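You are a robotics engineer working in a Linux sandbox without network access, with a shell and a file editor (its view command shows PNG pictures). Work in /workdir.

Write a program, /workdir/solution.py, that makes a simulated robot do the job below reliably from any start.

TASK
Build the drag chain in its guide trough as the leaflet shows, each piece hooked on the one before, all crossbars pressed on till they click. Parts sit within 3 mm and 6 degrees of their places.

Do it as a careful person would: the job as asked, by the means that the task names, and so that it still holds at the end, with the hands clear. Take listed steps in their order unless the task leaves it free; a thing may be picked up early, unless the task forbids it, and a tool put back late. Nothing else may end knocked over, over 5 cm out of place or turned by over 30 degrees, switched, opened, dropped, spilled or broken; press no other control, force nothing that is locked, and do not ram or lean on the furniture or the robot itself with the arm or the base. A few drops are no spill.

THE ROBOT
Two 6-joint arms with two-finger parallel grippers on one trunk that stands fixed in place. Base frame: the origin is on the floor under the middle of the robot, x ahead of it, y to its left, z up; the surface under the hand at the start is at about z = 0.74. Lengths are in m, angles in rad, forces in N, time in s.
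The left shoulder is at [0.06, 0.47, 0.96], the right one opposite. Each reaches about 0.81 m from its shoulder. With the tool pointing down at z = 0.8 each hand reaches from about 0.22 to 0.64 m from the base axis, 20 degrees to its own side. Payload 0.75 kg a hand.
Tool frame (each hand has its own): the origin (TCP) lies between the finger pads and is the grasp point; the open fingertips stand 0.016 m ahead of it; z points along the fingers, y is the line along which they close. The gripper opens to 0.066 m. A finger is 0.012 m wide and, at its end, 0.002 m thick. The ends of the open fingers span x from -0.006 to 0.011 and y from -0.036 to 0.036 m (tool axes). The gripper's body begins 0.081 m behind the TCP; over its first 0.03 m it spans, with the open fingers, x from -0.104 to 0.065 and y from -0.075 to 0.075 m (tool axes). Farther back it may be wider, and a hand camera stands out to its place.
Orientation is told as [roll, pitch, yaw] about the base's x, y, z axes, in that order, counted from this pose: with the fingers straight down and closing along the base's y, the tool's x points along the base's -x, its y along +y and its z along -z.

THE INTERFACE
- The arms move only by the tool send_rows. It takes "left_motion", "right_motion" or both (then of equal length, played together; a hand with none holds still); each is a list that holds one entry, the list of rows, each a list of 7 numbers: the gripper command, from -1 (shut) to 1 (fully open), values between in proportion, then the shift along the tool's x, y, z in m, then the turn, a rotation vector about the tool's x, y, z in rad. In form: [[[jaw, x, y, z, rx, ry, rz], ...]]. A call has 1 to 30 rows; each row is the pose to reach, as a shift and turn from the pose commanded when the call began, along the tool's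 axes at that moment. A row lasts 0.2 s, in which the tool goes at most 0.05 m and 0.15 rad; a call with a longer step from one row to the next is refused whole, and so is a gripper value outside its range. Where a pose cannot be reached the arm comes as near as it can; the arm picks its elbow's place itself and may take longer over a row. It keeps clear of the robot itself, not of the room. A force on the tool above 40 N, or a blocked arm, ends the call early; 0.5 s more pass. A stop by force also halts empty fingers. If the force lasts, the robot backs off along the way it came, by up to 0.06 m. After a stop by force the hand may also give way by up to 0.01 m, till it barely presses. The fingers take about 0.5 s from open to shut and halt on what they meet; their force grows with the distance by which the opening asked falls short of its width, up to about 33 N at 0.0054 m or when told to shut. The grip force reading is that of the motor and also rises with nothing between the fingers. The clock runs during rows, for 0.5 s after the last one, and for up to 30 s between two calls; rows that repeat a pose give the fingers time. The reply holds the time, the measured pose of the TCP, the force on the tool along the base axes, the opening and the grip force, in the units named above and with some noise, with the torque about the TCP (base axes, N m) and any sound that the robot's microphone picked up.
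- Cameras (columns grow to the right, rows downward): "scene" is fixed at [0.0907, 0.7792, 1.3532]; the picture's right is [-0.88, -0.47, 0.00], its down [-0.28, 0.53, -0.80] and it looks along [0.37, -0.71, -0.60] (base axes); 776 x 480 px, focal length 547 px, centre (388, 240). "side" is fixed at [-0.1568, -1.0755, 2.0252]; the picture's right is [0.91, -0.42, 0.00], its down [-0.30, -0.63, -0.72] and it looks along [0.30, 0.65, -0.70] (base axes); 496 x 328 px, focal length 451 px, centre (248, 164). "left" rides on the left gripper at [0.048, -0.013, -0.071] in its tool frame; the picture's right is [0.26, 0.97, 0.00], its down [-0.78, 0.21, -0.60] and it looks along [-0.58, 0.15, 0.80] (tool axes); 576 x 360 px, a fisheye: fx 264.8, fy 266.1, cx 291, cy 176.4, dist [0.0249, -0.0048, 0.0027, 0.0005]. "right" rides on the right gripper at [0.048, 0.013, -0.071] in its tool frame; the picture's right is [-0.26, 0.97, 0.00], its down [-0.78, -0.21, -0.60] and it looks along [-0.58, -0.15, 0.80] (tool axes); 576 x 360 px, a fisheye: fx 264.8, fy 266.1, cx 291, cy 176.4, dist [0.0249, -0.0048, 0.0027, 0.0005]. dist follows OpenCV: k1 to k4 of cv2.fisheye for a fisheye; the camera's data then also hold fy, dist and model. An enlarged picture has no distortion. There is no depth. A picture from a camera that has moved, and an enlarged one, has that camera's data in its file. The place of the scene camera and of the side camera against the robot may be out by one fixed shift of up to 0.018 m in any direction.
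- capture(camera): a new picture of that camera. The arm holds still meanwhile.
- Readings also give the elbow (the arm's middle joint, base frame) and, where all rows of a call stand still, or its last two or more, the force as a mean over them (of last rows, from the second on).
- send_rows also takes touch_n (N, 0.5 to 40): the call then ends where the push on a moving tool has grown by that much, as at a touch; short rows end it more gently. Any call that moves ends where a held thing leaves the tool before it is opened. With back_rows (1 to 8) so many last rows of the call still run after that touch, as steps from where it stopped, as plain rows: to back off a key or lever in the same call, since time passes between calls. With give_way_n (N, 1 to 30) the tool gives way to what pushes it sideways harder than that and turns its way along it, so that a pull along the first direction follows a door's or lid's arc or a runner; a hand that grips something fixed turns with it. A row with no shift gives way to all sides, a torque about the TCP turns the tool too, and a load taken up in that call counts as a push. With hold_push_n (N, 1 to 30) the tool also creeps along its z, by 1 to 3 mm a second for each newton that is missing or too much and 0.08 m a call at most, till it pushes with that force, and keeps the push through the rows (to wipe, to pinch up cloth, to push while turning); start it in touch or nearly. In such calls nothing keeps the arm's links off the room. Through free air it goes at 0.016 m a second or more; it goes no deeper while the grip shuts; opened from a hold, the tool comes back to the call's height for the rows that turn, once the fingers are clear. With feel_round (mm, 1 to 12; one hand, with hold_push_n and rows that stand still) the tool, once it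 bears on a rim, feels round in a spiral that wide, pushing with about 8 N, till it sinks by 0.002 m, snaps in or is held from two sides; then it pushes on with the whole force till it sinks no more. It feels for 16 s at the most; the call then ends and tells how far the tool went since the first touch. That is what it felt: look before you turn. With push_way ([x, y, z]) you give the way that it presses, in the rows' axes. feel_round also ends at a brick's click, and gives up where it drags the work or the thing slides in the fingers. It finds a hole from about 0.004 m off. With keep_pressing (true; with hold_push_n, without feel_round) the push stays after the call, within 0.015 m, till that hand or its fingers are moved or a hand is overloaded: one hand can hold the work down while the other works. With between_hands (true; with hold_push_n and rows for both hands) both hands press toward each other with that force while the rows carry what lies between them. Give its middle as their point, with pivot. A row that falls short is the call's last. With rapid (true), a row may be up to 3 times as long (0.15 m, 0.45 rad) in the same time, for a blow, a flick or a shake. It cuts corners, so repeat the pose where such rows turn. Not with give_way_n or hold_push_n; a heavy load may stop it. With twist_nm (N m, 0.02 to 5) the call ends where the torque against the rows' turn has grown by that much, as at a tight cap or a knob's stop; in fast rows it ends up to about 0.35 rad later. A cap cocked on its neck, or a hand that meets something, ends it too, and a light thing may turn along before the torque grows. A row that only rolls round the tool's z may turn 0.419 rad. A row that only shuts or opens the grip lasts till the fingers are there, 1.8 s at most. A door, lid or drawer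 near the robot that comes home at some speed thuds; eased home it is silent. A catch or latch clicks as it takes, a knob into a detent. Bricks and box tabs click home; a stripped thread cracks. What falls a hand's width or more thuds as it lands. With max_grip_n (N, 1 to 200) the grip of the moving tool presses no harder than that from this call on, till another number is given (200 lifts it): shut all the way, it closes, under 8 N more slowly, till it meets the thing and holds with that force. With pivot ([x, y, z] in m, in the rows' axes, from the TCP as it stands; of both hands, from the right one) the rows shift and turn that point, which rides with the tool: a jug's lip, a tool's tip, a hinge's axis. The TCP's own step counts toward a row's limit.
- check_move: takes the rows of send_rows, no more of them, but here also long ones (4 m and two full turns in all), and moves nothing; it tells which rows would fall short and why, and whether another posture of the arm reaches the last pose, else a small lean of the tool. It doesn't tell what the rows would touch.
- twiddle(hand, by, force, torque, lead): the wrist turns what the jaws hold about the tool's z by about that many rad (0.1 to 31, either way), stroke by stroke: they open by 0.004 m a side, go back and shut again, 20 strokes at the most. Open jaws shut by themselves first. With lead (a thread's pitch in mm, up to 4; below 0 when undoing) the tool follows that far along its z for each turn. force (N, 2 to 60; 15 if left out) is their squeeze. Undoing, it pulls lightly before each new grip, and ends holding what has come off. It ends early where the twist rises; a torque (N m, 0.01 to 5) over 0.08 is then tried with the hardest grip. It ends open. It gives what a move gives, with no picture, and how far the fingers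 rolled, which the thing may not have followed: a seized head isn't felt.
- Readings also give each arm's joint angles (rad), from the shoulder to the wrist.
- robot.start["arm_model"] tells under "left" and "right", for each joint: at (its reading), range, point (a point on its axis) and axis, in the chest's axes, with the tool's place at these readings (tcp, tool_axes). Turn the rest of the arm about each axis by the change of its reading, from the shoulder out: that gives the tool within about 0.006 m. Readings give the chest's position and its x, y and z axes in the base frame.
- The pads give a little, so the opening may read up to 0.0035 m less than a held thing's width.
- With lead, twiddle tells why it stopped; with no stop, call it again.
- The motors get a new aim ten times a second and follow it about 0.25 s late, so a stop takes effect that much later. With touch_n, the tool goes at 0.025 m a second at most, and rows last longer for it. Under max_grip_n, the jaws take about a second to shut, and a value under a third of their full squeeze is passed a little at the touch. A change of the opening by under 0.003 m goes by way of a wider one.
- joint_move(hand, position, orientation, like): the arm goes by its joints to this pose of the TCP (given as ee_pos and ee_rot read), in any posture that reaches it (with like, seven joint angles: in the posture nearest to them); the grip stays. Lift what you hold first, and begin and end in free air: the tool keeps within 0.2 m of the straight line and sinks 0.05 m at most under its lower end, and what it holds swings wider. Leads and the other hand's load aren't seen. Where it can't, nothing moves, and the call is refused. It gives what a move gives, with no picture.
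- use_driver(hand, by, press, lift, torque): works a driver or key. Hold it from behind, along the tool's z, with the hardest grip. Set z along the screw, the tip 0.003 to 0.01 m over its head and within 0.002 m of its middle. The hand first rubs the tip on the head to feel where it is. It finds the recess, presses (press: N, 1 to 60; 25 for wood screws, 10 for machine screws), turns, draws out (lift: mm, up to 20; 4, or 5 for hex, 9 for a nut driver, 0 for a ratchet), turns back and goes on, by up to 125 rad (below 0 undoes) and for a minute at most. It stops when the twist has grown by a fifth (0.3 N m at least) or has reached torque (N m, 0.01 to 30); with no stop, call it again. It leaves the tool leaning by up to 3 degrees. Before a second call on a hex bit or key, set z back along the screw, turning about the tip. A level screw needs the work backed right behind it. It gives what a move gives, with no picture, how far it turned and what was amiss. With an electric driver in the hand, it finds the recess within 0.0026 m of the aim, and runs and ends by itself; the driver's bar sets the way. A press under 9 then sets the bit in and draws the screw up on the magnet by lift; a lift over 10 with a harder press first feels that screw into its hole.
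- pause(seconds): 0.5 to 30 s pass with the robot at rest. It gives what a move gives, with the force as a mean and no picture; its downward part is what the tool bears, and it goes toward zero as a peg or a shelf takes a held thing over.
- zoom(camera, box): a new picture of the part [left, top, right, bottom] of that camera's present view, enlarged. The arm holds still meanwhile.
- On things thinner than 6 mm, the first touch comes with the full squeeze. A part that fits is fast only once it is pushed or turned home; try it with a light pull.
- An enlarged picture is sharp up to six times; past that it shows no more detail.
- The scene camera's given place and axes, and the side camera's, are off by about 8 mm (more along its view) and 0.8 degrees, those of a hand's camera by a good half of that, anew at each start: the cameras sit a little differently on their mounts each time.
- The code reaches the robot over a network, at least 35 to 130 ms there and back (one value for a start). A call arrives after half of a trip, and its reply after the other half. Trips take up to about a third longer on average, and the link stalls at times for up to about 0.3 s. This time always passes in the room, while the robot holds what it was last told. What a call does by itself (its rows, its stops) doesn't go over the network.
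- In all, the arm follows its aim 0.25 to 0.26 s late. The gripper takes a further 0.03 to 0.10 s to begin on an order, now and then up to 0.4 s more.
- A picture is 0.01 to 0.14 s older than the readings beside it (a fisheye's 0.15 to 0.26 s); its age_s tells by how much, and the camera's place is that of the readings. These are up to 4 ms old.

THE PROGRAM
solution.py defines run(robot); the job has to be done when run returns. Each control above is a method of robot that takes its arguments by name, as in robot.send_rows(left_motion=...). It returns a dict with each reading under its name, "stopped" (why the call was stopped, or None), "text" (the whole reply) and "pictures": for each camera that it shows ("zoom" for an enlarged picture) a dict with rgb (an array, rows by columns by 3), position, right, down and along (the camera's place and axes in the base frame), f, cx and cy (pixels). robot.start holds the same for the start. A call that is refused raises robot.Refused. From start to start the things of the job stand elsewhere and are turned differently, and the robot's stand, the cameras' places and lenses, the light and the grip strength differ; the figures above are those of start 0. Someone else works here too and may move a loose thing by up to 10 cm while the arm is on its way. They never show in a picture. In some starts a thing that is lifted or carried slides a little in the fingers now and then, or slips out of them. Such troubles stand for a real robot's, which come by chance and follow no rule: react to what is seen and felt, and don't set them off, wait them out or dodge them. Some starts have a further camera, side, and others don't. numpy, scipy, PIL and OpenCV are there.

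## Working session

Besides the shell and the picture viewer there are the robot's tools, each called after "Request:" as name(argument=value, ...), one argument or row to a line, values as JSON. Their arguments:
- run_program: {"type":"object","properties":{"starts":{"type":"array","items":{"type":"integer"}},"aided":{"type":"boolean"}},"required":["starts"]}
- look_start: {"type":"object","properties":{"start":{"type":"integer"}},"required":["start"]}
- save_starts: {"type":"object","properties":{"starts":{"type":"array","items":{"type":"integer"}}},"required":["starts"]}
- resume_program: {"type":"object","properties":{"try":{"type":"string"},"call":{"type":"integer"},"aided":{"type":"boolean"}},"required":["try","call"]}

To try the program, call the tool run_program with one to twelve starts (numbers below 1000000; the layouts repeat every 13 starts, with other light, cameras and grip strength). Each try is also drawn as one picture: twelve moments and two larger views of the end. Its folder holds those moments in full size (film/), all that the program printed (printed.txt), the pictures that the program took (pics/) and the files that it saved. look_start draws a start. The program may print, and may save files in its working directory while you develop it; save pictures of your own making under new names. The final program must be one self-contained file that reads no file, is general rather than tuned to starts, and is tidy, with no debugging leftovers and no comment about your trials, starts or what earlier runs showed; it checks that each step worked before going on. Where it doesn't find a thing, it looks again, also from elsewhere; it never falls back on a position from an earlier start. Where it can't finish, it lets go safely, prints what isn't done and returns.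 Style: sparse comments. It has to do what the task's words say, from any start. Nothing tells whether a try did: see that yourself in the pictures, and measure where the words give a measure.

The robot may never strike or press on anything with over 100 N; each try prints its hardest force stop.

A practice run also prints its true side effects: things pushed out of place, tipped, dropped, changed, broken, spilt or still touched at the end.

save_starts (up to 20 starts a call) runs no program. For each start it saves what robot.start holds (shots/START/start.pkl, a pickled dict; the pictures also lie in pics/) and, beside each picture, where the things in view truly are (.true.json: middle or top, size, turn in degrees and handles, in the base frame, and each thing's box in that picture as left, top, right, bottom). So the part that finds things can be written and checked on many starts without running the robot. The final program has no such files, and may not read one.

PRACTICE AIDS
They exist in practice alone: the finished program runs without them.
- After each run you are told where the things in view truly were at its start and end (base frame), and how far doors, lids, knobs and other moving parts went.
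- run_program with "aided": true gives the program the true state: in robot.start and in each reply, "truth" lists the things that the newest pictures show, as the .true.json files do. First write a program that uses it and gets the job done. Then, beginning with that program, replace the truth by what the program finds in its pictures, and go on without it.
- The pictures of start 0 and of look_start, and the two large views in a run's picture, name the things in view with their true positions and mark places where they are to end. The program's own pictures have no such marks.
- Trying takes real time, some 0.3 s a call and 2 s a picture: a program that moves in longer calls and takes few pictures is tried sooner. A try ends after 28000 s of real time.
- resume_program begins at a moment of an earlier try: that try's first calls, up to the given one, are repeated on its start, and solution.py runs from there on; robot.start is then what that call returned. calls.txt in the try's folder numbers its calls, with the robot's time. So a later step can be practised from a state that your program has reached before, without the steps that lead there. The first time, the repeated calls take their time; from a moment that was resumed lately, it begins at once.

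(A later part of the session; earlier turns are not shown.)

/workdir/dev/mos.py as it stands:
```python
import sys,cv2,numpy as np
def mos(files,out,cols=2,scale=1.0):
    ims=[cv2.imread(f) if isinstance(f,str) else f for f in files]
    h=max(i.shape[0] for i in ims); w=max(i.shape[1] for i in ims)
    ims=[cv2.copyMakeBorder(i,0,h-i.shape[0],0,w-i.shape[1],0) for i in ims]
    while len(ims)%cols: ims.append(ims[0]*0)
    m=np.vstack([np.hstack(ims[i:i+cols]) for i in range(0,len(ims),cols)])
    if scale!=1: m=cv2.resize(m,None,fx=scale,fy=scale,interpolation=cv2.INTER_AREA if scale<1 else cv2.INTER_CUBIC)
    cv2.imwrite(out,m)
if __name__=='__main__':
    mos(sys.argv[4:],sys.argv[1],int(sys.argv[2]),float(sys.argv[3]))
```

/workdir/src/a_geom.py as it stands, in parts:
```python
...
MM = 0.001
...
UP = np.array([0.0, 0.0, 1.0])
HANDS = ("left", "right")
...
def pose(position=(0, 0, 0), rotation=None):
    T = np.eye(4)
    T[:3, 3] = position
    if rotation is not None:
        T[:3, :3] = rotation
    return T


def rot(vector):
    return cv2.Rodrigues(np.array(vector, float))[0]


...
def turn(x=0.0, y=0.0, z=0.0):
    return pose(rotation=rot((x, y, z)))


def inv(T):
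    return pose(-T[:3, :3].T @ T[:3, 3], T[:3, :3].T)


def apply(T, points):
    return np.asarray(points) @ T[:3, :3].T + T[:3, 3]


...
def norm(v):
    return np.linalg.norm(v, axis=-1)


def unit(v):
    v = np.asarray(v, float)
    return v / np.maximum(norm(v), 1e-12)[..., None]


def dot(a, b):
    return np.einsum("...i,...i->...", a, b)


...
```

```bash
cd /workdir; cat dev/common.py dev/base0.py dev/fingerfit.py; cat solution.py | tail -80
```

```text
import sys,glob,pickle,json,time
sys.path.insert(0,'/workdir/dev')
from mos import mos
for f in sorted(glob.glob('/workdir/src/[a-y]_*.py')):
    exec(compile(open(f).read(),f,'exec'))
np.set_printoptions(precision=2,suppress=True,linewidth=170)
def draw(view,items,img=None,k=1):
    if img is None: img=cv2.resize(view.rgb[...,::-1],None,fx=k,fy=k,interpolation=cv2.INTER_CUBIC).copy()
    for it in items:
        shape,T=it[:2]
        _,px,n,rim=view.visible(shape,T,it[2] if len(it)>2 else ())
        for p,r in zip(px,rim):
            q=np.round((p+0.5)*k-0.5).astype(int)
            img[q[1],q[0]]=(0,0,255) if r else (0,255,255)
    return img
def six(v): return np.r_[v[:3]/MM,v[3:]/DEG]
def loadpic(f):
    p=json.load(open(f[:-4]+'.json')); p['rgb']=cv2.imread(f)[...,::-1]; return p
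import pickle, time
import numpy as np, cv2
from scipy.spatial.transform import Rotation as Rot
R0=np.diag([-1.,1,-1])
def rpy(r,p,y): return Rot.from_euler('xyz',[r,p,y]).as_matrix()@R0
LOG=[]
class Bot:
    def __init__(s,robot):
        s.r=robot; s.last=dict(robot.start); LOG.append(('start',{},robot.start))
        s.jaw={'left':1.,'right':1.}
    def call(s,name,**k):
        t=time.time()
        r=getattr(s.r,name)(**k)
        s.last.update(r); r['wall']=time.time()-t; LOG.append((name,k,r)); return r
    def pose(s,h): return np.array(s.last[h+'_ee_pos']), rpy(*s.last[h+'_ee_rot'])
    def rel(s,h,dp,dr=(0,0,0),v=0.04,w=0.14,hold=0,**k):
        p,R=s.pose(h); d=R.T@np.array(dp,float); r=R.T@np.array(dr,float)
        n=int(max(1,np.ceil(np.linalg.norm(d)/v),np.ceil(np.linalg.norm(r)/w)))
        rows=[[s.jaw[h],*map(float,d*min(1,(i+1)/n)),*map(float,r*min(1,(i+1)/n))] for i in range(n+hold)]
        return s.call('send_rows',**{h+'_motion':[rows]},**k)
    def to(s,h,P,R,**k):
        p,Rm=s.pose(h)
        return s.rel(h,np.array(P)-p,Rot.from_matrix(R@Rm.T).as_rotvec(),**k)
    def save(s):
        pickle.dump(LOG,open('log.pkl','wb'))
exec(open('/workdir/dev/common.py').read())
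from base0 import rpy
from scipy.spatial import cKDTree
P=dict(x0=-5,x1=5,t=1,z=16,xa=-9,xb=13,xc=13,xd=-9,yc=30,yd=30,y0=0,y1=0)
def finger(p,S,g):
    s=S(1.0)
    s.loft([(p['xa'],g*p['y1'],-20),(p['xb'],g*p['y1'],-20),(p['xc'],g*p['yc'],-20),(p['xd'],g*p['yd'],-20)],[(p['x0'],g*p['y0'],p['z']),(p['x1'],g*p['y0'],p['z']),(p['x1'],g*p['t'],p['z']),(p['x0'],g*p['t'],p['z'])],bevel=0.1)
    return s.done()
exec('class Rec'+open('dev/measure.py').read().split('class Rec')[1].split('from scipy')[0])
obs={}
for run in (3,6,9):
    L=pickle.load(open(f'runs/006_start{run}/log.pkl','rb')); last={}
    for n,k,r in L:
        last.update(r)
        if r.get('tag')=='finger':
            h=k['camera']; v=View(r['pictures']['zoom']); T=inv(v.told)@pose(last[h+'_ee_pos'],rpy(*last[h+'_ee_rot']))
            obs.setdefault((run,h),dict(T0=T,T=T,v=[]))['v'].append((v,last[h+'_finger_gap']))
names=list(P); P0=dict(P)
Rec.counts=None; S={g:finger(P,Rec,g) for g in (1,-1)}
for key,o in obs.items():
  for it in range(3):
    v,gap=o['v'][3]; A=[];b=[]
    for g in (1,-1):
        Tf=o['T']@shift(y=g*gap/2); pts,px,n,rim=v.visible(S[g],Tf); k=rim&(apply(inv(Tf),pts)[:,2]>0.002)
        d,sc=v.slide(px[k],n[k],rim[k],70); tip=apply(Tf,[0,0,0.016]); r=v.ray(v.project(tip)+d); M=np.eye(3)-np.outer(r,r); A.append(M); b.append(-M@tip)
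    d=np.linalg.lstsq(np.vstack(A),np.hstack(b))[0]; o['T']=pose(d)@o['T']
  print(key,sc,six(offset(inv(o['T']),inv(o['T0']))))
for reach in (20,20,14,14,10,8,6,5,4,3,3,3):
    D={};S={}
    for g in (1,-1):
        Rec.counts=None; s=S[g]=finger(P,Rec,g); Rec.counts=s.cs
        D[g]=np.stack([(finger({**P,n:P[n]+0.01},Rec,g).points-s.points)/0.01 for n in names],2)
    H=np.eye(len(names))*(0.1 if reach<25 else 10); gg=np.array([P0[n]-P[n] for n in names])*0.1
    for key,o in obs.items():
        T=o['T']; A=belief(0.0025,0.005); a=A@offset(o['T0'],T); C=0;Hp=0;gp=0
        for v,gap in o['v']:
            if gap<0.01: continue
            for g in (1,-1):
                Tf=T@shift(y=g*gap/2); pts,px,n,rim=v.visible(S[g],Tf); b=apply(inv(Tf),pts); k=rim&(b[:,2]>-0.012); pts,px,n,b=pts[k],px[k],n[k],b[k]
                idx=cKDTree(S[g].points).query(b)[1]
                pl,st=v.edges_near(px,n,reach); votes=clarity(st)*np.exp(-0.5*(pl/(0.5*reach))**2); votes/=(votes.sum(1)+0.25)[:,None]*(reach/2)
                J=slopes(v,pts,n,T[:3,3]); Jp=np.einsum('ni,nij->nj',J[:,:3]@T[:3,:3],D[g][idx]); w=votes.sum(1); r=(votes*pl).sum(1)
                A=A+(J.T*w)@J; C=C+(J.T*w)@Jp; a=a+J.T@r; Hp=Hp+(Jp.T*w)@Jp; gp=gp+Jp.T@r
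        H+=Hp-C.T@np.linalg.solve(A,C); gg+=gp-C.T@np.linalg.solve(A,a); o['s']=(A,C,a)
    d=np.linalg.solve(H,gg)
    for n,x in zip(names,d): P[n]+=x
    for o in obs.values():
        A,C,a=o['s']; o['T']=nudged(o['T'],np.linalg.solve(A,a-C@d))
print({n:round(float(P[n]),2) for n in names})
ims=[]
for key,o in obs.items():
    print(key,six(offset(inv(o['T']),inv(o['T0']))))
    for v,gap in o['v'][1::2]: ims.append(draw(v,[(S[g],o['T']@shift(y=g*gap/2)) for g in (1,-1)])[150:])
mos([ims[i] for i in (0,1,6,7)],'pics/a.png',2)
pickle.dump({k:o['T'] for k,o in obs.items()},open('dev/mounts.pkl','wb'))
        self.shoulder = self.points[1]
        self.wrist = apply(inv(self.tool), self.points[4])
        self.span = norm(self.points[2] - self.shoulder) + norm(self.points[4] - self.points[2])

    def forward(self, q):
        """The tool's pose and its Jacobian."""
        T, points, axes = np.eye(4), [], []
        for point, axis, angle in zip(self.points, self.axes, q - self.at):
            points.append(apply(T, point))
            axes.append(T[:3, :3] @ axis)
            R = rot(axis * angle)
            T = T @ pose(point - R @ point, R)
        T = T @ self.tool
        return T, np.c_[np.cross(axes, T[:3, 3] - points), axes].T

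    def slack(self, T):
        """How much farther the wrist could stretch."""
        return self.span - norm(apply(T, self.wrist) - self.shoulder)

    def solve(self, T, q):
        for _ in range(30):
            reached, J = self.forward(q)
            miss = offset(T, reached)
            if norm(miss) < 1e-5:
                break
            step = np.linalg.solve(J.T @ J + 1e-6 * np.eye(6), J.T @ miss)
            q = q + step * min(1, 0.5 / np.abs(step).max())
        return q


import pickle, time
import numpy as np, cv2
from scipy.spatial.transform import Rotation as Rot
R0=np.diag([-1.,1,-1])
def rpy(r,p,y): return Rot.from_euler('xyz',[r,p,y]).as_matrix()@R0
LOG=[]
class Bot:
    def __init__(s,robot):
        s.r=robot; s.last=dict(robot.start); LOG.append(('start',{},robot.start))
        s.jaw={'left':1.,'right':1.}
    def call(s,name,**k):
        t=time.time()
        r=getattr(s.r,name)(**k)
        s.last.update(r); r['wall']=time.time()-t; LOG.append((name,k,r)); return r
    def pose(s,h): return np.array(s.last[h+'_ee_pos']), rpy(*s.last[h+'_ee_rot'])
    def rel(s,h,dp,dr=(0,0,0),v=0.04,w=0.14,hold=0,**k):
        p,R=s.pose(h); d=R.T@np.array(dp,float); r=R.T@np.array(dr,float)
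        n=int(max(1,np.ceil(np.linalg.norm(d)/v),np.ceil(np.linalg.norm(r)/w)))
        rows=[[s.jaw[h],*map(float,d*min(1,(i+1)/n)),*map(float,r*min(1,(i+1)/n))] for i in range(n+hold)]
        return s.call('send_rows',**{h+'_motion':[rows]},**k)
    def to(s,h,P,R,**k):
        p,Rm=s.pose(h)
        return s.rel(h,np.array(P)-p,Rot.from_matrix(R@Rm.T).as_rotvec(),**k)
    def save(s):
        pickle.dump(LOG,open('log.pkl','wb'))
def run(robot):
    b=Bot(robot); st=robot.start; rng=np.random.default_rng(0); rec=[]
    ch={h:Chain(st['arm_model'][h],pose(st['chest position'],np.array(st['chest axes']).T)) for h in HANDS}
    C={h:pose(*b.pose(h)) for h in HANDS}; qm={h:ch[h].at for h in HANDS}
    def play(Q,tag,**kw):
        k={}
        for h in HANDS:
            Ts=[ch[h].forward(q)[0] for q in Q[h]]; D=[inv(C[h])@T for T in Ts]; C[h]=Ts[-1]
            k[h+'_motion']=[[[1.0,*map(float,d[:3,3]),*map(float,rotvec(d))] for d in D]]
        r=b.call('send_rows',**k,**kw)
        for h in HANDS: qm[h]=ch[h].solve(pose(*b.pose(h)),np.array(r[h+'_joint angles'])[JOINTS])
        rec.append((tag,{h:(Q[h][-1],qm[h],np.array(r[h+'_joint angles'])[JOINTS],ch[h].forward(qm[h])[1],np.r_[r[h+'_wrist_force'],r[h+'_ft_torque']]) for h in HANDS},r['time_s']))
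    q0={h:ch[h].solve(pose([0.47,0.2*s,0.85],rpy(0,0,1.57*s)),ch[h].at) for h,s in zip(HANDS,(1,-1))}
    def rel(ds,tag): play({h:[q0[h]+d for d in ds] for h in HANDS},tag)
    try:
        play({h:list(np.linspace(ch[h].at,q0[h],16))+[q0[h]]*2 for h in HANDS},'go')
        for a in list(range(0,33,8))+list(range(28,-33,-4))+list(range(-28,9,4)): rel([a*1e-3*np.ones(6)]*2,'tri')
        for i in range(2): rel([8e-3*np.ones(6)]*10,'wait')
        for amp,n,rep in ((0.03,12,1),(0.02,12,2),(0.03,26,1)):
            for i in range(6):
                d=rng.choice([-1,1],6)*0.025
                rel([d*0.5,d,d],'off')
                rel([d*0]+[np.array([1,1,-1,1,1,1])*amp*(1-j/n)*(-1)**j*np.array([.5,1,1,.6,.6,.6]) for j in range(n) for _ in range(rep)]+[d*0]*2,f'dith{n}_{rep}')
    finally:
        pickle.dump(rec,open('rec.pkl','wb'))
```

View /workdir/start0/pics/000_scene.png

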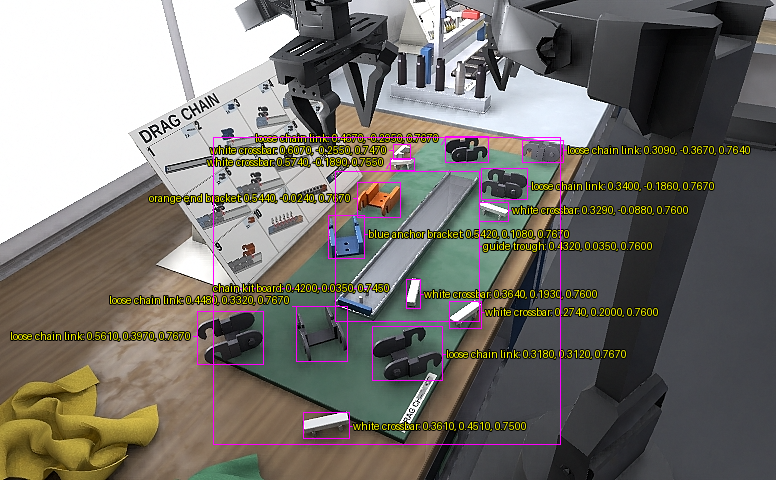

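```bash
cd /workdir; ls pics runs/005_start10/pics runs/002_start1/pics | head -100; python3 -c "
import json;d=json.load(open('shots/0/pics/000_scene.true.json'));print(type(d));
for t in (d if isinstance(d,list) else d.get('things',d)): print(t)
" | cut -c1-400; cat dev/field.py; cat dev/mos.py
```

```text
pics:
b.png
m0.png
m1.png

runs/002_start1/pics:
000_left.json
000_left.png
000_right.json
000_right.png
000_scene.json
000_scene.png
000_side.json
000_side.png
001_zoom.json
001_zoom.png
002_zoom.json
002_zoom.png
003_zoom.json
003_zoom.png
004_zoom.json
004_zoom.png
005_zoom.json
005_zoom.png
006_zoom.json
006_zoom.png
007_zoom.json
007_zoom.png
008_zoom.json
008_zoom.png
009_zoom.json
009_zoom.png
010_zoom.json
010_zoom.png

runs/005_start10/pics:
000_left.json
000_left.png
000_right.json
000_right.png
000_scene.json
000_scene.png
000_side.json
000_side.png
003_zoom.json
003_zoom.png
007_zoom.json
007_zoom.png
010_zoom.json
010_zoom.png
014_zoom.json
014_zoom.png
018_zoom.json
018_zoom.png
021_zoom.json
021_zoom.png
025_zoom.json
025_zoom.png
028_zoom.json
028_zoom.png
032_zoom.json
032_zoom.png
035_zoom.json
035_zoom.png
040_zoom.json
040_zoom.png
044_zoom.json
044_zoom.png
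047_zoom.json
047_zoom.png
051_zoom.json
051_zoom.png
054_zoom.json
054_zoom.png
058_zoom.json
058_zoom.png
<class 'dict'>
{'name': 'blue anchor bracket', 'centre': [0.542, 0.108, 0.767], 'size': [0.087, 0.056, 0.034], 'yaw': -52.0, 'tilt': 0, 'foot_top_z': [0.75, 0.784], 'box': [328, 215, 364, 258]}
{'name': 'orange end bracket', 'centre': [0.544, -0.024, 0.767], 'size': [0.084, 0.056, 0.034], 'yaw': -86.0, 'tilt': 0, 'foot_top_z': [0.75, 0.784], 'box': [357, 182, 400, 217]}
{'name': 'loose chain link', 'centre': [0.318, 0.312, 0.767], 'size': [0.084, 0.056, 0.034], 'yaw': 50.0, 'tilt': 0, 'foot_top_z': [0.75, 0.784], 'box': [372, 326, 442, 380]}
{'name': 'loose chain link', 'centre': [0.448, 0.332, 0.767], 'size': [0.084, 0.056, 0.034], 'yaw': -41.0, 'tilt': 0, 'foot_top_z': [0.75, 0.784], 'box': [296, 306, 347, 361]}
{'name': 'loose chain link', 'centre': [0.561, 0.397, 0.767], 'size': [0.084, 0.056, 0.034], 'yaw': -126.0, 'tilt': 0, 'foot_top_z': [0.75, 0.784], 'box': [197, 311, 263, 364]}
{'name': 'loose chain link', 'centre': [0.309, -0.367, 0.764], 'size': [0.084, 0.056, 0.034], 'yaw': -178.0, 'tilt': 16, 'foot_top_z': [0.74, 0.789], 'box': [522, 140, 563, 162]}
{'name': 'loose chain link', 'centre': [0.34, -0.186, 0.767], 'size': [0.084, 0.056, 0.034], 'yaw': -176.0, 'tilt': 0, 'foot_top_z': [0.75, 0.784], 'box': [481, 168, 527, 199]}
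{'name': 'loose chain link', 'centre': [0.467, -0.295, 0.767], 'size': [0.084, 0.056, 0.034], 'yaw': 42.0, 'tilt': 0, 'foot_top_z': [0.75, 0.784], 'box': [445, 136, 488, 162]}
{'name': 'white crossbar', 'centre': [0.364, 0.193, 0.76], 'size': [0.013, 0.056, 0.021], 'yaw': -164.0, 'tilt': 0, 'foot_top_z': [0.75, 0.771], 'box': [406, 279, 420, 308]}
{'name': 'white crossbar', 'centre': [0.361, 0.451, 0.75], 'size': [0.013, 0.056, 0.021], 'yaw': -49.0, 'tilt': 0, 'foot_top_z': [0.74, 0.761], 'box': [303, 412, 349, 438]}
{'name': 'white crossbar', 'centre': [0.329, -0.088, 0.76], 'size': [0.013, 0.056, 0.021], 'yaw': -98.0, 'tilt': 0, 'foot_top_z': [0.75, 0.771], 'box': [479, 202, 508, 221]}
{'name': 'white crossbar', 'centre': [0.274, 0.2, 0.76], 'size': [0.013, 0.056, 0.021], 'yaw': -21.0, 'tilt': 0, 'foot_top_z': [0.75, 0.771], 'box': [449, 301, 481, 328]}
{'name': 'white crossbar', 'centre': [0.574, -0.189, 0.755], 'size': [0.013, 0.056, 0.021], 'yaw': -93.0, 'tilt': 18, 'foot_top_z': [0.737, 0.774], 'box': [390, 158, 414, 170]}
{'name': 'white crossbar', 'centre': [0.607, -0.255, 0.747], 'size': [0.013, 0.056, 0.021], 'yaw': -178.0, 'tilt': 90, 'foot_top_z': [0.74, 0.753], 'box': [393, 144, 410, 159]}
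{'name': 'guide trough', 'centre': [0.432, 0.035, 0.76], 'size': [0.456, 0.07, 0.02], 'yaw': -90.0, 'tilt': 0, 'foot_top_z': [0.75, 0.77], 'box': [335, 171, 479, 321]}
{'name': 'chain kit board', 'centre': [0.42, 0.035, 0.745], 'size': [0.78, 0.31, 0.01], 'yaw': -90.0, 'tilt': 0, 'foot_top_z': [0.74, 0.75], 'box': [213, 137, 560, 444]}
exec(open('/workdir/dev/common.py').read())
from base0 import rpy
M=pickle.load(open('dev/mounts.pkl','rb')); F=make_fingers(0.066); ims=[]; out={}
KN={'blue anchor bracket':'anchor','orange end bracket':'end','loose chain link':'link','white crossbar':'bar'}
class Group:
    def __init__(s,items): s.items=items
    def outline(s,eye,every=1):
        R=[]
        for sh,T in s.items:
            p,o,r=sh.outline(apply(inv(T),eye),every*(1 if sh is KIT else 2)); 
            if sh is KIT:
                k=(np.abs(p[:,1])>0.04)|(p[:,0]<-0.22)|(np.abs(p[:,1])<0.02)|(np.arange(len(p))%4==0); p,o,r=p[k],o[k],r[k]
            R.append((apply(T,p),o@T[:3,:3].T,r))
        return [np.concatenate(x) for x in zip(*R)]
def basis(ch,q):
    T,J=ch.forward(q); R=T[:3,:3]
    return np.c_[J*0.04,np.diag([.015]*3+[.02]*3),np.kron(np.diag([.002,.005]),R)]
for run in (3,6,9):
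    L=pickle.load(open(f'runs/006_start{run}/log.pkl','rb')); last={}; st=L[0][2]
    ch=Chain(st['arm_model']['left'],pose(st['chest position'],np.array(st['chest axes']).T))
    tr=[t for t in st['truth'] if t['name']=='guide trough'][0]['centre']; K=pose([tr[0],tr[1],0.75])@turn(z=-np.pi/2)
    G=Group([(KIT,K)]+[(SHAPES[KN[t['name']]],pose(t['centre'])@turn(z=t['yaw']*DEG)@pose(-SHAPES[KN[t['name']]].middle)) for t in st['truth'] if t['name'] in KN and t['tilt']==0])
    m=M[(run,'left')]; O=[]; rec=[]
    for n,k,r in L:
        last.update(r)
        if n=='send_rows' and 'left_motion' in k: rec.append(dict(rows=k['left_motion'][0],**{a:b for a,b in r.items() if a.startswith('left')}))
        if r.get('tag') in('field','step'):
            v=View(r['pictures']['zoom']); v.blockers=[(F,m,0.001)]; Tr=pose(last['left_ee_pos'],rpy(*last['left_ee_rot'])); q=np.array(last['left_joint angles'])[JOINTS]
            rec[-1].update(read=Tr,tag=r['tag'],q=q); O.append((v,Tr,q,rec[-1]))
    e0={3:[4,9,2,3,3.3,-2],6:[0,-4,5,-3.5,1,3.7],9:[2,1,3,.6,.1,.35]}[run]*np.array([MM]*3+[DEG]*3); x=None
    for it in range(3):
        H=np.eye(18); g=np.zeros(18)
        for i,(v,Tr,q,rc) in enumerate(O):
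            if it<2 and i>21: break
            B=basis(ch,q); e=e0 if x is None else B@x; W=nudged(Tr,e); G2=Group([(s,pose(-W[:3,3])@T) for s,T in G.items])
            T=m@inv(W)@pose(W[:3,3])
            if it<2:
                pts,px,nn,rim=v.visible(G2,T,every=2); d,sc=v.slide(px,nn,rim,30); T=v.slid(T,np.median(pts,0),d)
            ft=refine(v,G2,T,belief(0.01,0.03),(14,10,8,5,3,3))
            Tt=pose(W[:3,3])@inv(ft.T)@m; e=offset(Tt,Tr); rc.update(true=Tt,e=e,score=ft.score)
            if i<22:
                Wt=belief(0.0015,0.005)/(1+norm((e-(e0 if x is None else B@x))/np.array([.008]*3+[.03]*3))**4); H+=B.T@Wt@B; g+=B.T@Wt@e
        x=np.linalg.solve(H,g)
    print(run,'joint',x[:6]*0.04/DEG,'world',six(x[6:12]*([.015]*3+[.02]*3)),'tool',six(x[12:]*([.002]*3+[.005]*3)))
    for i,(v,Tr,q,rc) in enumerate(O):
        if (i<20 and i%2) or (run==6 and i>=20): print(i,Tr[:3,3]/MM,six(rc['e']),six(rc['e']-basis(ch,q)@x),round(rc['score'],2),six(offset(ch.forward(q)[0],Tr))[:3])
    out[run]=(dict((a,b) for a,b in st.items() if a!='pictures'),rec)
pickle.dump(out,open('dev/field.pkl','wb'))
import sys,cv2,numpy as np
def mos(files,out,cols=2,scale=1.0):
    ims=[cv2.imread(f) if isinstance(f,str) else f for f in files]
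    h=max(i.shape[0] for i in ims); w=max(i.shape[1] for i in ims)
    ims=[cv2.copyMakeBorder(i,0,h-i.shape[0],0,w-i.shape[1],0) for i in ims]
    while len(ims)%cols: ims.append(ims[0]*0)
    m=np.vstack([np.hstack(ims[i:i+cols]) for i in range(0,len(ims),cols)])
    if scale!=1: m=cv2.resize(m,None,fx=scale,fy=scale,interpolation=cv2.INTER_AREA if scale<1 else cv2.INTER_CUBIC)
    cv2.imwrite(out,m)
if __name__=='__main__':
    mos(sys.argv[4:],sys.argv[1],int(sys.argv[2]),float(sys.argv[3]))
```

```bash
cd /workdir; python3 dev/mos.py pics/m0.png 3 0.8 runs/005_start10/pics/0{03,10,18,25,32,44}_zoom.png; python3 - <<'E'
import pickle
st=pickle.load(open('/workdir/shots/0/start.pkl','rb'))
import numpy as np
np.set_printoptions(precision=4,suppress=True,linewidth=150)
for k,v in st['arm_model']['left'].items(): print(k,np.array(v))
print(st['text'][:1500])
E
```

```text
at [0.4524 0.067  0.     1.3895 0.0019 1.6989 0.4501]
range [[-3.0543  3.0543]
 [-1.8151  1.2217]
 [ 0.      0.    ]
 [ 0.0349  3.1067]
 [-3.0543  3.0543]
 [-1.8326  2.1991]
 [-3.0543  3.0543]]
point [[ 0.06    0.47   -0.048 ]
 [ 0.06    0.47    0.    ]
 [ 0.06    0.47    0.    ]
 [ 0.1315  0.4352  0.2953]
 [ 0.3102  0.3484  0.3182]
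 [ 0.3995  0.3049  0.3296]
 [ 0.3982  0.3054  0.2248]]
axis [[ 0.      0.     -1.    ]
 [ 0.4372  0.8994  0.    ]
 [ 0.      0.      0.    ]
 [ 0.4372  0.8994  0.    ]
 [-0.8935  0.4343 -0.1141]
 [ 0.4374  0.8993 -0.0018]
 [ 0.0132 -0.0044  0.9999]]
slides [False False False False False False False]
tcp [0.397  0.3058 0.1299]
tool_axes [[-0.9999  0.0018  0.0124]
 [ 0.0018  1.      0.0043]
 [-0.0124  0.0044 -0.9999]]
time_s: 0.0
left_ee_pos: [0.397, 0.306, 1.09]
left_ee_rot: [0.004, 0.012, -0.002]
left_wrist_force: [0.7, -0.5, 0.3]
left_ft_torque: [-0.02, 0.01, 0.01]
left_finger_gap: 0.0658
left_grasp_force: 0.0
left_joint angles: [0.452, 0.066, 0.0, 1.389, 0.002, 1.698, 0.45]
left_elbow: [0.1313, 0.4358, 1.2557]
right_ee_pos: [0.3385, -0.0985, 1.0267]
right_ee_rot: [-0.014, 0.011, 0.003]
right_wrist_force: [0.1, 0.4, -0.9]
right_ft_torque: [0.01, -0.04, -0.05]
right_finger_gap: 0.066
right_grasp_force: 0.1
right_joint angles: [0.927, 0.384, 0.0, 1.15, 0.0, 1.625, 0.923]
right_elbow: [0.1605, -0.3392, 1.2125]
chest position: [-0.0, 0.0001, 0.96]
chest axes: [[1.0, 0.0004, 0.0], [-0.0004, 1.0, 0.0], [0.0, 0.0, 1.0]]
```

View /workdir/pics/m0.png

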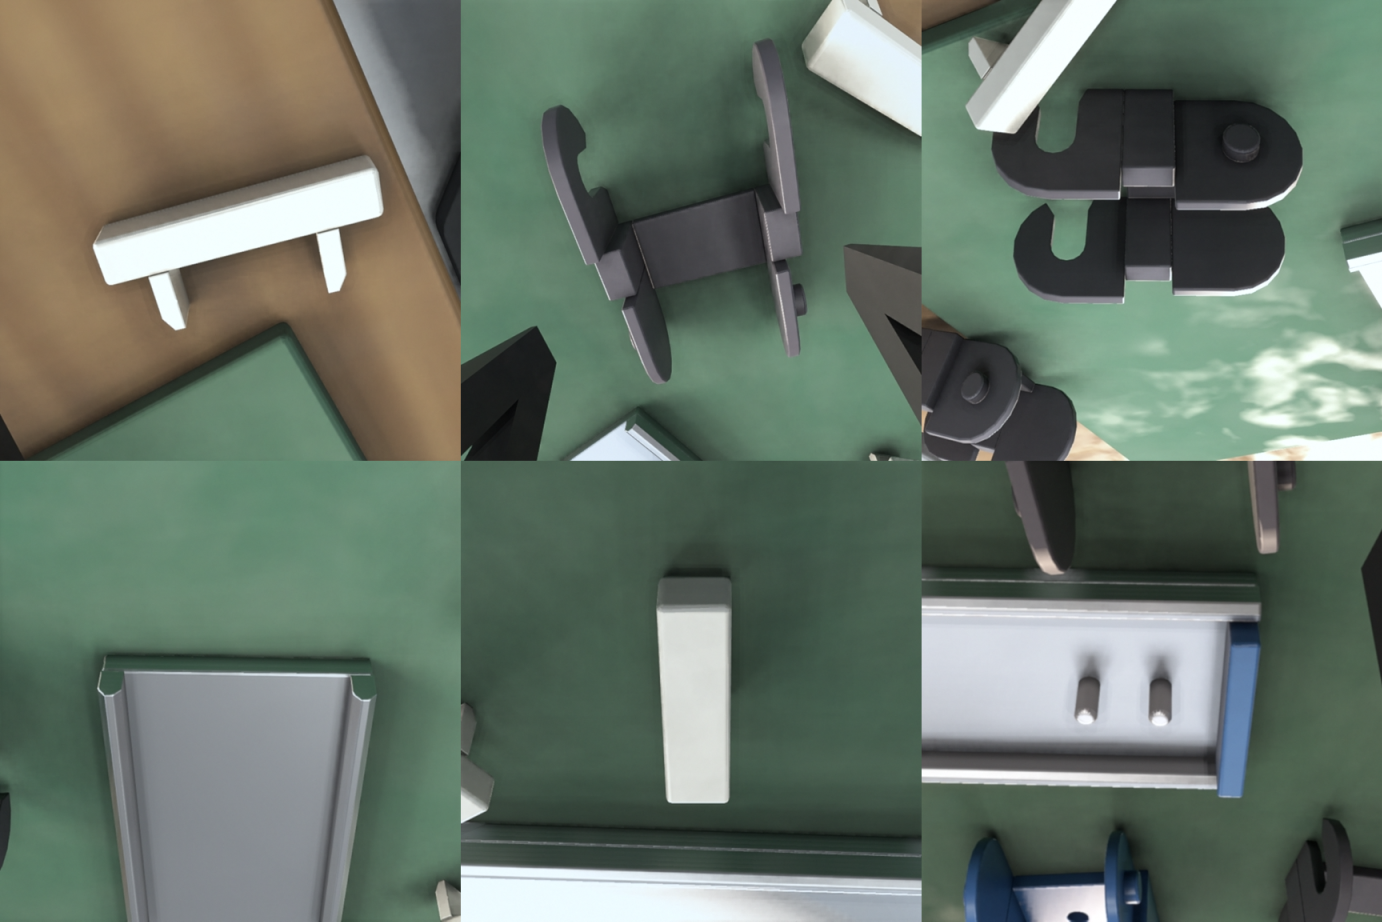

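```bash
cd /workdir; cat > src/e_kin.py <<'E'
# ---------------------------------------------------------------- kinematics

JOINTS = [0, 1, 3, 4, 5, 6]
TOOL_DOWN = np.diag([-1.0, 1.0, -1.0])


def elevation(v):
    return np.arctan2(v[..., 2], norm(v[..., :2]))


class Chain:
    """One arm's joints: waist, shoulder, elbow and a spherical wrist."""

    def __init__(self, model, chest):
        self.at = np.array(model["at"])[JOINTS]
        self.low, self.high = np.array(model["range"])[JOINTS].T
        self.points = np.array(model["point"])[JOINTS] + chest
        self.axes = unit(np.array(model["axis"])[JOINTS])
        self.tool = pose(model["tcp"] + chest, Rotation.from_matrix(np.array(model["tool_axes"]).T).as_matrix())
        self.shoulder = self.points[1]
        self.wrist = apply(inv(self.tool), self.points[4])
        upper, fore = self.points[2] - self.shoulder, self.points[4] - self.points[2]
        self.lengths = norm(upper), norm(fore)
        self.straight = self.at[2] - elevation(upper) + elevation(fore)
        self.signs = np.sign([self.axes[0, 2], 1, 1, self.axes[3] @ fore, 1, self.axes[5] @ self.tool[:3, 2]])
        self.zero = np.zeros(6)
        self.zero = self.at - self.solve(self.tool)

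    def forward(self, q):
        """The tool's pose and its Jacobian."""
        T, points, axes = np.eye(4), [], []
        for point, axis, angle in zip(self.points, self.axes, q - self.at):
            points.append(apply(T, point))
            axes.append(T[:3, :3] @ axis)
            R = rot(axis * angle)
            T = T @ pose(point - R @ point, R)
        T = T @ self.tool
        return T, np.c_[np.cross(axes, T[:3, 3] - points), axes].T

    def solve(self, T):
        """Joint angles for one pose or many. The elbow comes out straight where a pose is too far."""
        reach = T[..., :3, :3] @ self.wrist + T[..., :3, 3] - self.shoulder
        a, b = self.lengths
        bend = np.arccos(np.clip((dot(reach, reach) - a * a - b * b) / (2 * a * b), -1, 1))
        rise = elevation(reach) + np.arctan2(b * np.sin(bend), a + b * np.cos(bend))
        ahead = unit(reach * (1, 1, 0))
        fore = np.cos(rise - bend)[..., None] * ahead + np.sin(rise - bend)[..., None] * UP
        elbow_axis = np.cross(UP, ahead)
        wrist_axis = unit(np.cross(fore, T[..., :3, 2]))
        angles = [np.arctan2(reach[..., 1], reach[..., 0]), -rise, bend,
                  np.arctan2(dot(np.cross(elbow_axis, wrist_axis), fore), dot(elbow_axis, wrist_axis)),
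                  np.arccos(np.clip(dot(fore, T[..., :3, 2]), -1, 1)),
                  np.arctan2(dot(wrist_axis, T[..., :3, 0]), dot(wrist_axis, T[..., :3, 1]))]
        return (np.stack(angles, -1) * self.signs + self.zero + np.pi) % (2 * np.pi) - np.pi

    def freedom(self, q):
        """The angle left to the nearest joint limit, straight elbow or straight wrist."""
        limits = np.minimum(q - self.low, self.high - q).min(-1)
        return np.minimum.reduce([2 * limits, q[..., 2] - self.straight, q[..., 4] - 0.1])


E
cat > dev/t_kin.py <<'E'
exec(open('/workdir/dev/common.py').read())
rng=np.random.default_rng(0)
for s in range(13):
    st=pickle.load(open(f'/workdir/shots/{s}/start.pkl','rb'))
    for h in HANDS:
        ch=Chain(st['arm_model'][h],np.array(st['chest position']))
        Q=rng.uniform([-1,-.5,.6,-1.5,.4,-3],[1,1,2,1.5,2,3],(50,6))
        Ts=np.array([ch.forward(q)[0] for q in Q]); e=ch.solve(Ts)-Q
        T=pose(st[h+'_ee_pos'],Rotation.from_euler('xyz',st[h+'_ee_rot']).as_matrix()@TOOL_DOWN)
        if s<3: print(s,h,np.abs(e).max(0)*1e3,ch.zero,ch.straight,(ch.solve(T)-ch.at)*1e3)
    print(s,st['left_ee_pos'],st['right_ee_pos'],st['chest position'],np.round(st['pictures']['scene']['position'],2))
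print([k for k in st])
E
python3 dev/t_kin.py; python3 dev/mos.py pics/m0.png 4 0.55 shots/{1,2,3,4,5,6,7,8,9,10,11,12}/pics/000_scene.png
```

```text
0 left [0.7  1.1  2.08 2.37 2.08 2.47] [-0.    1.37  0.2   0.    0.   -0.  ] 0.1963042271969959 [-0.31 -0.47  0.25  0.12 -0.3  -0.51]
0 right [1.24 0.53 1.06 1.82 1.23 1.75] [ 0.    1.37  0.2   0.    0.   -0.  ] 0.19641080964352098 [-0.05  1.16 -1.12  0.42  1.05  0.49]
0 [0.397, 0.306, 1.09] [0.3385, -0.0985, 1.0267] [-0.0, 0.0001, 0.96] [0.09 0.78 1.35]
1 left [3143.61   25.16    1.27 3176.22   88.02  494.33] [ 0.    1.37  0.2   0.    0.   -0.  ] 0.1960420791628017 [-0.56  1.13 -1.52  0.29  0.64 -0.35]
1 right [0.44 0.8  1.71 3.54 1.26 2.74] [-0.    1.37  0.2   0.    0.   -0.  ] 0.19599566851841774 [ 0.07  0.56 -0.47 -0.62 -0.32  0.21]
1 [0.3151, 0.1607, 1.0626] [0.3236, -0.141, 1.0622] [-0.0001, -0.0001, 0.96] [ 0.13 -0.75  1.37]
2 left [3142.18  149.01    1.5  3524.29  136.77  576.13] [-0.    1.37  0.2   0.    0.   -0.  ] 0.1958774448727586 [-0.11 -0.69  1.61  0.13 -1.26  0.98]
2 right [0.63 0.45 1.13 2.39 1.38 1.68] [-0.    1.37  0.2   0.    0.   -0.  ] 0.19583183672720517 [-0.18  0.88 -0.83  0.74  0.5  -0.28]
2 [0.3834, 0.226, 1.0349] [0.3491, -0.0479, 0.9794] [0.0001, 0.0001, 0.96] [0.18 1.16 1.61]
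3 [0.3428, 0.2388, 1.0839] [0.2819, -0.0627, 1.0504] [0.0001, -0.0001, 0.9601] [-0.11  0.86  2.3 ]
4 [0.3415, 0.241, 1.0593] [0.2835, -0.0532, 1.073] [-0.0003, 0.0001, 0.9601] [0.33 0.89 1.47]
5 [0.3402, 0.0905, 0.9987] [0.3545, -0.22, 1.0277] [-0.0001, 0.0001, 0.96] [0.1  1.38 1.75]
6 [0.281, 0.0663, 1.0491] [0.3823, -0.2739, 1.0071] [0.0001, -0.0, 0.9599] [ 0.3  -0.89  1.38]
7 [0.3578, 0.2149, 1.0535] [0.2805, -0.0666, 1.0738] [-0.0001, -0.0, 0.9601] [ 0.11 -1.01  1.66]
8 [0.3422, 0.0843, 1.0169] [0.3879, -0.3066, 1.0902] [0.0, 0.0002, 0.9599] [-0.03  0.91  2.18]
9 [0.3128, 0.1647, 1.047] [0.3442, -0.0743, 0.9946] [-0.0, 0.0, 0.96] [ 0.13 -1.07  1.54]
10 [0.3001, 0.1876, 1.0863] [0.2801, -0.0694, 1.041] [-0.0001, -0.0001, 0.96] [ 0.35 -0.68  1.47]
11 [0.3402, 0.0917, 1.014] [0.3481, -0.2785, 1.0286] [-0.0001, -0.0001, 0.9598] [ 0.28 -0.84  1.48]
12 [0.3374, 0.1037, 1.0196] [0.3969, -0.2087, 1.0024] [0.0002, 0.0001, 0.96] [ 0.21 -0.87  1.37]
['stopped', 'text', 'time_s', 'left_ee_pos', 'left_ee_rot', 'left_wrist_force', 'left_ft_torque', 'left_finger_gap', 'left_grasp_force', 'left_joint angles', 'left_elbow', 'right_ee_pos', 'right_ee_rot', 'right_wrist_force', 'right_ft_torque', 'right_finger_gap', 'right_grasp_force', 'right_joint angles', 'right_elbow', 'chest position', 'chest axes', 'pictures', 'arm_model']
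```

View /workdir/pics/m0.png

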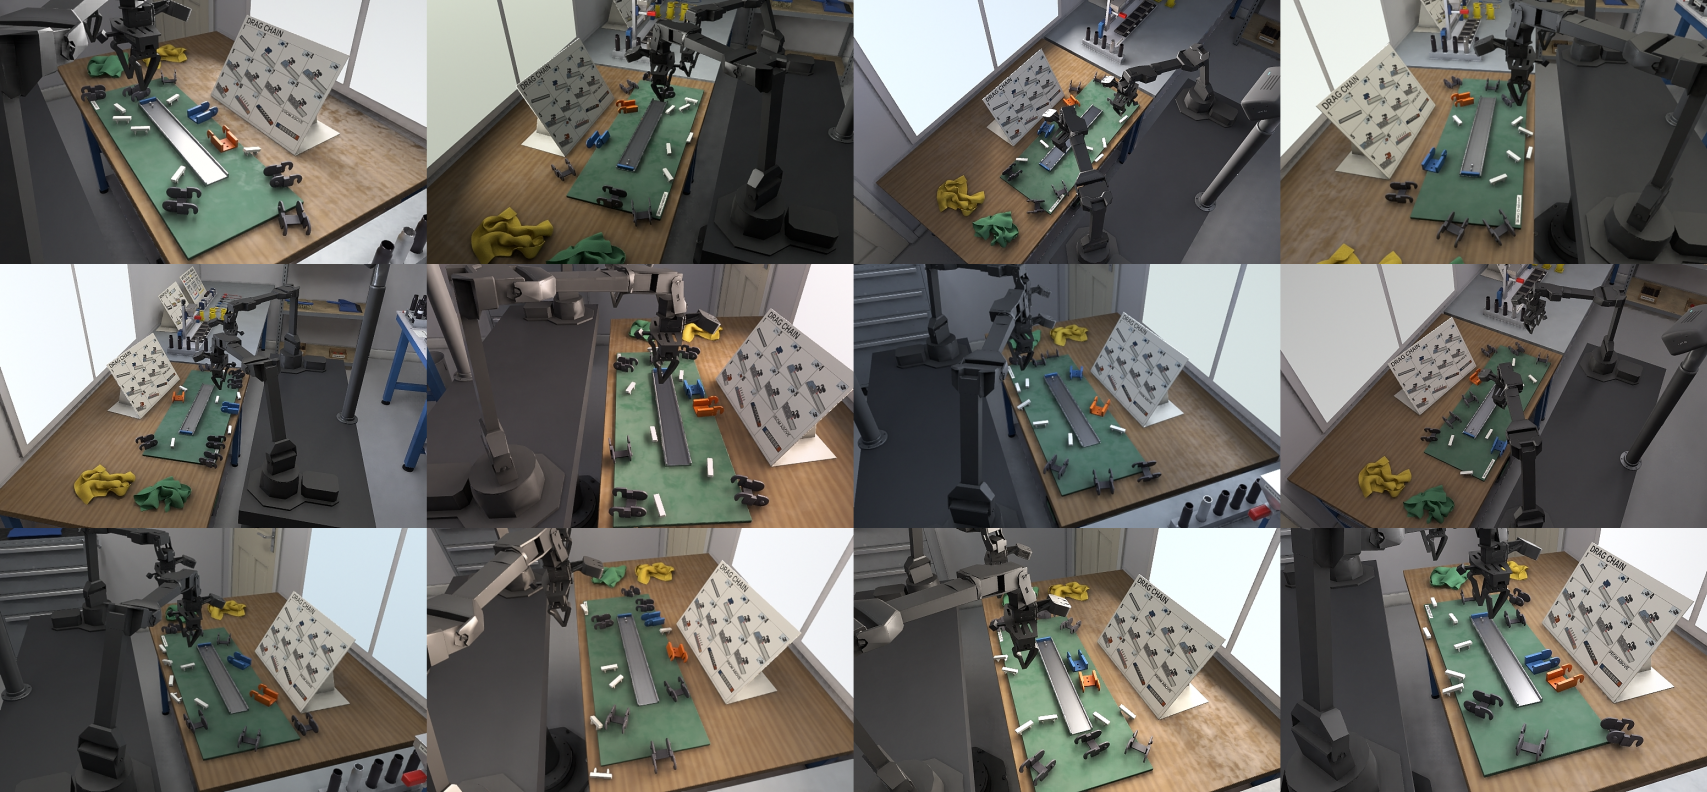

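```bash
cd /workdir; cat > src/e_kin.py <<'E'
# ---------------------------------------------------------------- kinematics

JOINTS = [0, 1, 3, 4, 5, 6]
JOINT_AXES = np.eye(3)[[2, 1, 1, 0, 1, 0]]
TOOL_DOWN = np.diag([-1.0, 1.0, -1.0])


class Linkage:
    """Waist, shoulder, elbow and a spherical wrist; all angles are zero when stretched along x."""

    def __init__(self, model, chest):
        points = np.array(model["point"])[JOINTS] + chest
        tool = pose(model["tcp"] + chest, np.array(model["tool_axes"]).T)
        self.shoulder = points[1]
        self.upper, self.fore = norm(points[2] - points[1]), norm(points[4] - points[2])
        self.hand = norm(tool[:3, 3] - points[4])
        q = self.solve(tool)
        signs = np.sign(dot(self.forward(q)[1][3:].T, np.array(model["axis"])[JOINTS]))
        ends = q + signs * (np.array(model["range"])[JOINTS].T - np.array(model["at"])[JOINTS])
        self.low, self.high = ends.min(0), ends.max(0)

    def forward(self, q):
        """The tool's pose and its Jacobian."""
        R, points, axes = np.eye(3), [self.shoulder], []
        for axis, angle, length in zip(JOINT_AXES, q, (0, self.upper, self.fore, 0, 0, self.hand)):
            R = R @ rot(axis * angle)
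            axes.append(R @ axis)
            points.append(points[-1] + length * R[:, 0])
        tip = points.pop()
        return pose(tip, R) @ turn(y=np.pi / 2), np.c_[np.cross(axes, tip - points), axes].T

    def solve(self, T):
        """Joint angles for one pose or many. The elbow comes out straight where a pose is too far."""
        pointing = T[..., :3, 2]
        reach = T[..., :3, 3] - self.hand * pointing - self.shoulder
        a, b = self.upper, self.fore
        bend = np.arccos(np.clip((dot(reach, reach) - a * a - b * b) / (2 * a * b), -1, 1))
        rise = np.arcsin(unit(reach)[..., 2]) + np.arctan2(b * np.sin(bend), a + b * np.cos(bend))
        ahead = unit(reach * (1, 1, 0))
        fore = np.cos(rise - bend)[..., None] * ahead + np.sin(rise - bend)[..., None] * UP
        elbow_axis, wrist_axis = np.cross(UP, ahead), np.cross(fore, pointing)
        return np.stack([np.arctan2(reach[..., 1], reach[..., 0]), -rise, bend,
                         np.arctan2(dot(np.cross(elbow_axis, wrist_axis), fore), dot(elbow_axis, wrist_axis)),
                         np.arctan2(norm(wrist_axis), dot(fore, pointing)),
                         np.arctan2(dot(wrist_axis, T[..., :3, 0]), dot(wrist_axis, T[..., :3, 1]))], -1)

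    def freedom(self, q):
        """A measure (rad) of the room left to the joint limits, a straight elbow and a straight wrist."""
        limits = np.minimum(q - self.low, self.high - q).min(-1)
        return np.minimum.reduce([2 * limits, q[..., 2], q[..., 4]])


E
cat > dev/t_kin.py <<'E'
exec(open('/workdir/dev/common.py').read())
rng=np.random.default_rng(0)
for s in range(3):
    st=pickle.load(open(f'/workdir/shots/{s}/start.pkl','rb'))
    for h in HANDS:
        ch=Linkage(st['arm_model'][h],np.array(st['chest position']))
        Q=rng.uniform([-1,-1.3,.6,-1.5,.4,-3],[1,0,2,1.5,2,3],(50,6))
        Ts=np.array([ch.forward(q)[0] for q in Q]); e=ch.solve(Ts)-Q
        print(s,h,np.abs(e).max()*1e3,ch.low,ch.high,ch.upper,ch.fore,ch.hand)
for (r,h),m in pickle.load(open('/workdir/dev/mounts.pkl','rb')).items(): print(r,h,inv(m)[:3,3]/MM)
for s in range(13):
    d=json.load(open(f'/workdir/shots/{s}/pics/000_scene.true.json')); d=[v for v in d.values() if isinstance(v,list)][0]
    print(s,' '.join('%s(%d,%d,%d%s)'%(t['name'].split()[-1][0] if 'bracket' not in t['name'] else t['name'][0].upper(),t['centre'][0]*1e3,t['centre'][1]*1e3,t['yaw'],',t%d'%t['tilt'] if t['tilt'] else '') for t in d if t['name'].split()[-1] in('bracket','link','crossbar','trough') and (t['tilt'] or 'trough' in t['name'] or np.hypot(t['centre'][0]-.06,abs(t['centre'][1])-.47)>0.57)))
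E
python3 dev/t_kin.py
```

```text
0 left 1.6653345369377348e-12 [-3.05 -3.19 -0.16 -3.05 -1.83 -3.06] [ 3.05 -0.15  2.91  3.05  2.2   3.05] 0.30581919495021903 0.2999642978755972 0.1997176757325202
0 right 1.3322676295501878e-12 [-3.05 -3.19 -0.16 -3.05 -1.83 -3.05] [ 3.05 -0.15  2.91  3.05  2.2   3.06] 0.3058310317806223 0.29997809920059165 0.19972929179266619
1 left 1.3322676295501878e-12 [-3.05 -3.19 -0.16 -3.05 -1.83 -3.06] [ 3.05 -0.15  2.91  3.05  2.2   3.05] 0.3058501103481901 0.2999329591758798 0.19972253252950703
1 right 1.6653345369377348e-12 [-3.05 -3.19 -0.16 -3.05 -1.83 -3.05] [ 3.05 -0.15  2.91  3.05  2.2   3.06] 0.3058298056108985 0.30004143047252657 0.19972443516004743
2 left 1.7763568394002505e-12 [-3.05 -3.19 -0.16 -3.05 -1.83 -3.06] [ 3.05 -0.15  2.91  3.05  2.2   3.05] 0.3058597881382906 0.299985916336084 0.19972668825172063
2 right 1.6653345369377348e-12 [-3.05 -3.19 -0.16 -3.05 -1.83 -3.05] [ 3.05 -0.15  2.91  3.05  2.2   3.06] 0.3058685501976298 0.30001134978530397 0.19982544882972247
3 right [ 44.48  15.02 -68.  ]
3 left [ 34.45  -5.94 -58.  ]
6 right [ 55.75  15.26 -74.78]
6 left [ 52.52  -9.98 -75.99]
9 right [ 55.05  13.83 -76.26]
9 left [ 41.48 -14.53 -69.6 ]
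0 B(542,108,-52) O(544,-24,-86) l(309,-367,-178,t16) c(574,-189,-93,t18) c(607,-255,-178,t90) t(432,35,-90)
1 B(606,98,9) O(582,-55,-92) l(559,-388,64,t10) l(627,-268,164) c(625,-139,-89,t18) t(482,35,-90)
2 B(632,200,84,t19) O(601,-42,-149) l(371,479,113,t18) l(681,377,144) l(649,-205,-35,t11) l(578,-327,78,t12) t(482,85,-90)
3 B(611,91,99) O(610,-130,-18) l(387,439,-142,t13) l(669,-238,115) l(593,-370,107,t14) c(563,161,-98) t(482,35,-90)
4 B(607,209,-100) O(587,-149,-150) l(373,438,130,t13) l(675,348,4) l(492,454,-108,t10) l(662,-293,-46,t8) c(578,-6,40) c(318,26,79,t18) t(482,35,-90)
5 O(600,-112,-77) l(627,263,-140) l(550,-477,-54,t11) c(602,-206,-118) c(447,-472,-89,t90) t(482,-65,-90)
6 B(532,-24,-87) O(559,-118,-175) l(587,-438,-8,t15) c(420,280,-124,t18) c(501,65,-12) t(432,-115,-90)
7 B(591,230,-113) O(595,-16,-134) l(377,431,119,t16) l(546,430,75,t18) l(451,-363,-103,t17) l(599,-369,-6,t15) c(320,103,-80,t18) c(599,-161,-136) t(482,35,-90)
8 O(611,-174,77) l(596,126,-19) l(580,-22,-32) l(639,240,-163,t14) l(656,-372,-23,t8) c(395,330,-67,t18) t(482,-65,-90)
9 B(583,98,122) O(591,-141,-57) l(376,451,-43,t10) l(665,-308,-90) c(305,172,27,t18) c(298,-51,-163,t90) t(482,35,-90)
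10 B(591,210,-173) O(633,0,85,t17) l(543,436,-60,t14) l(583,-163,-81) l(480,-366,90,t18) c(627,136,-68,t18) c(315,-374,74,t90) c(315,-231,-163,t31) t(482,35,-90)
11 B(566,-48,90) O(570,-167,81) l(615,165,37) l(539,296,174,t12) c(308,54,56,t18) c(636,-318,35,t18) t(482,-115,-90)
12 B(580,-151,7) O(606,-237,-170) l(586,99,87) l(660,254,-57,t8) l(639,-448,165,t14) c(314,-186,-102,t18) t(482,-65,-90)
```

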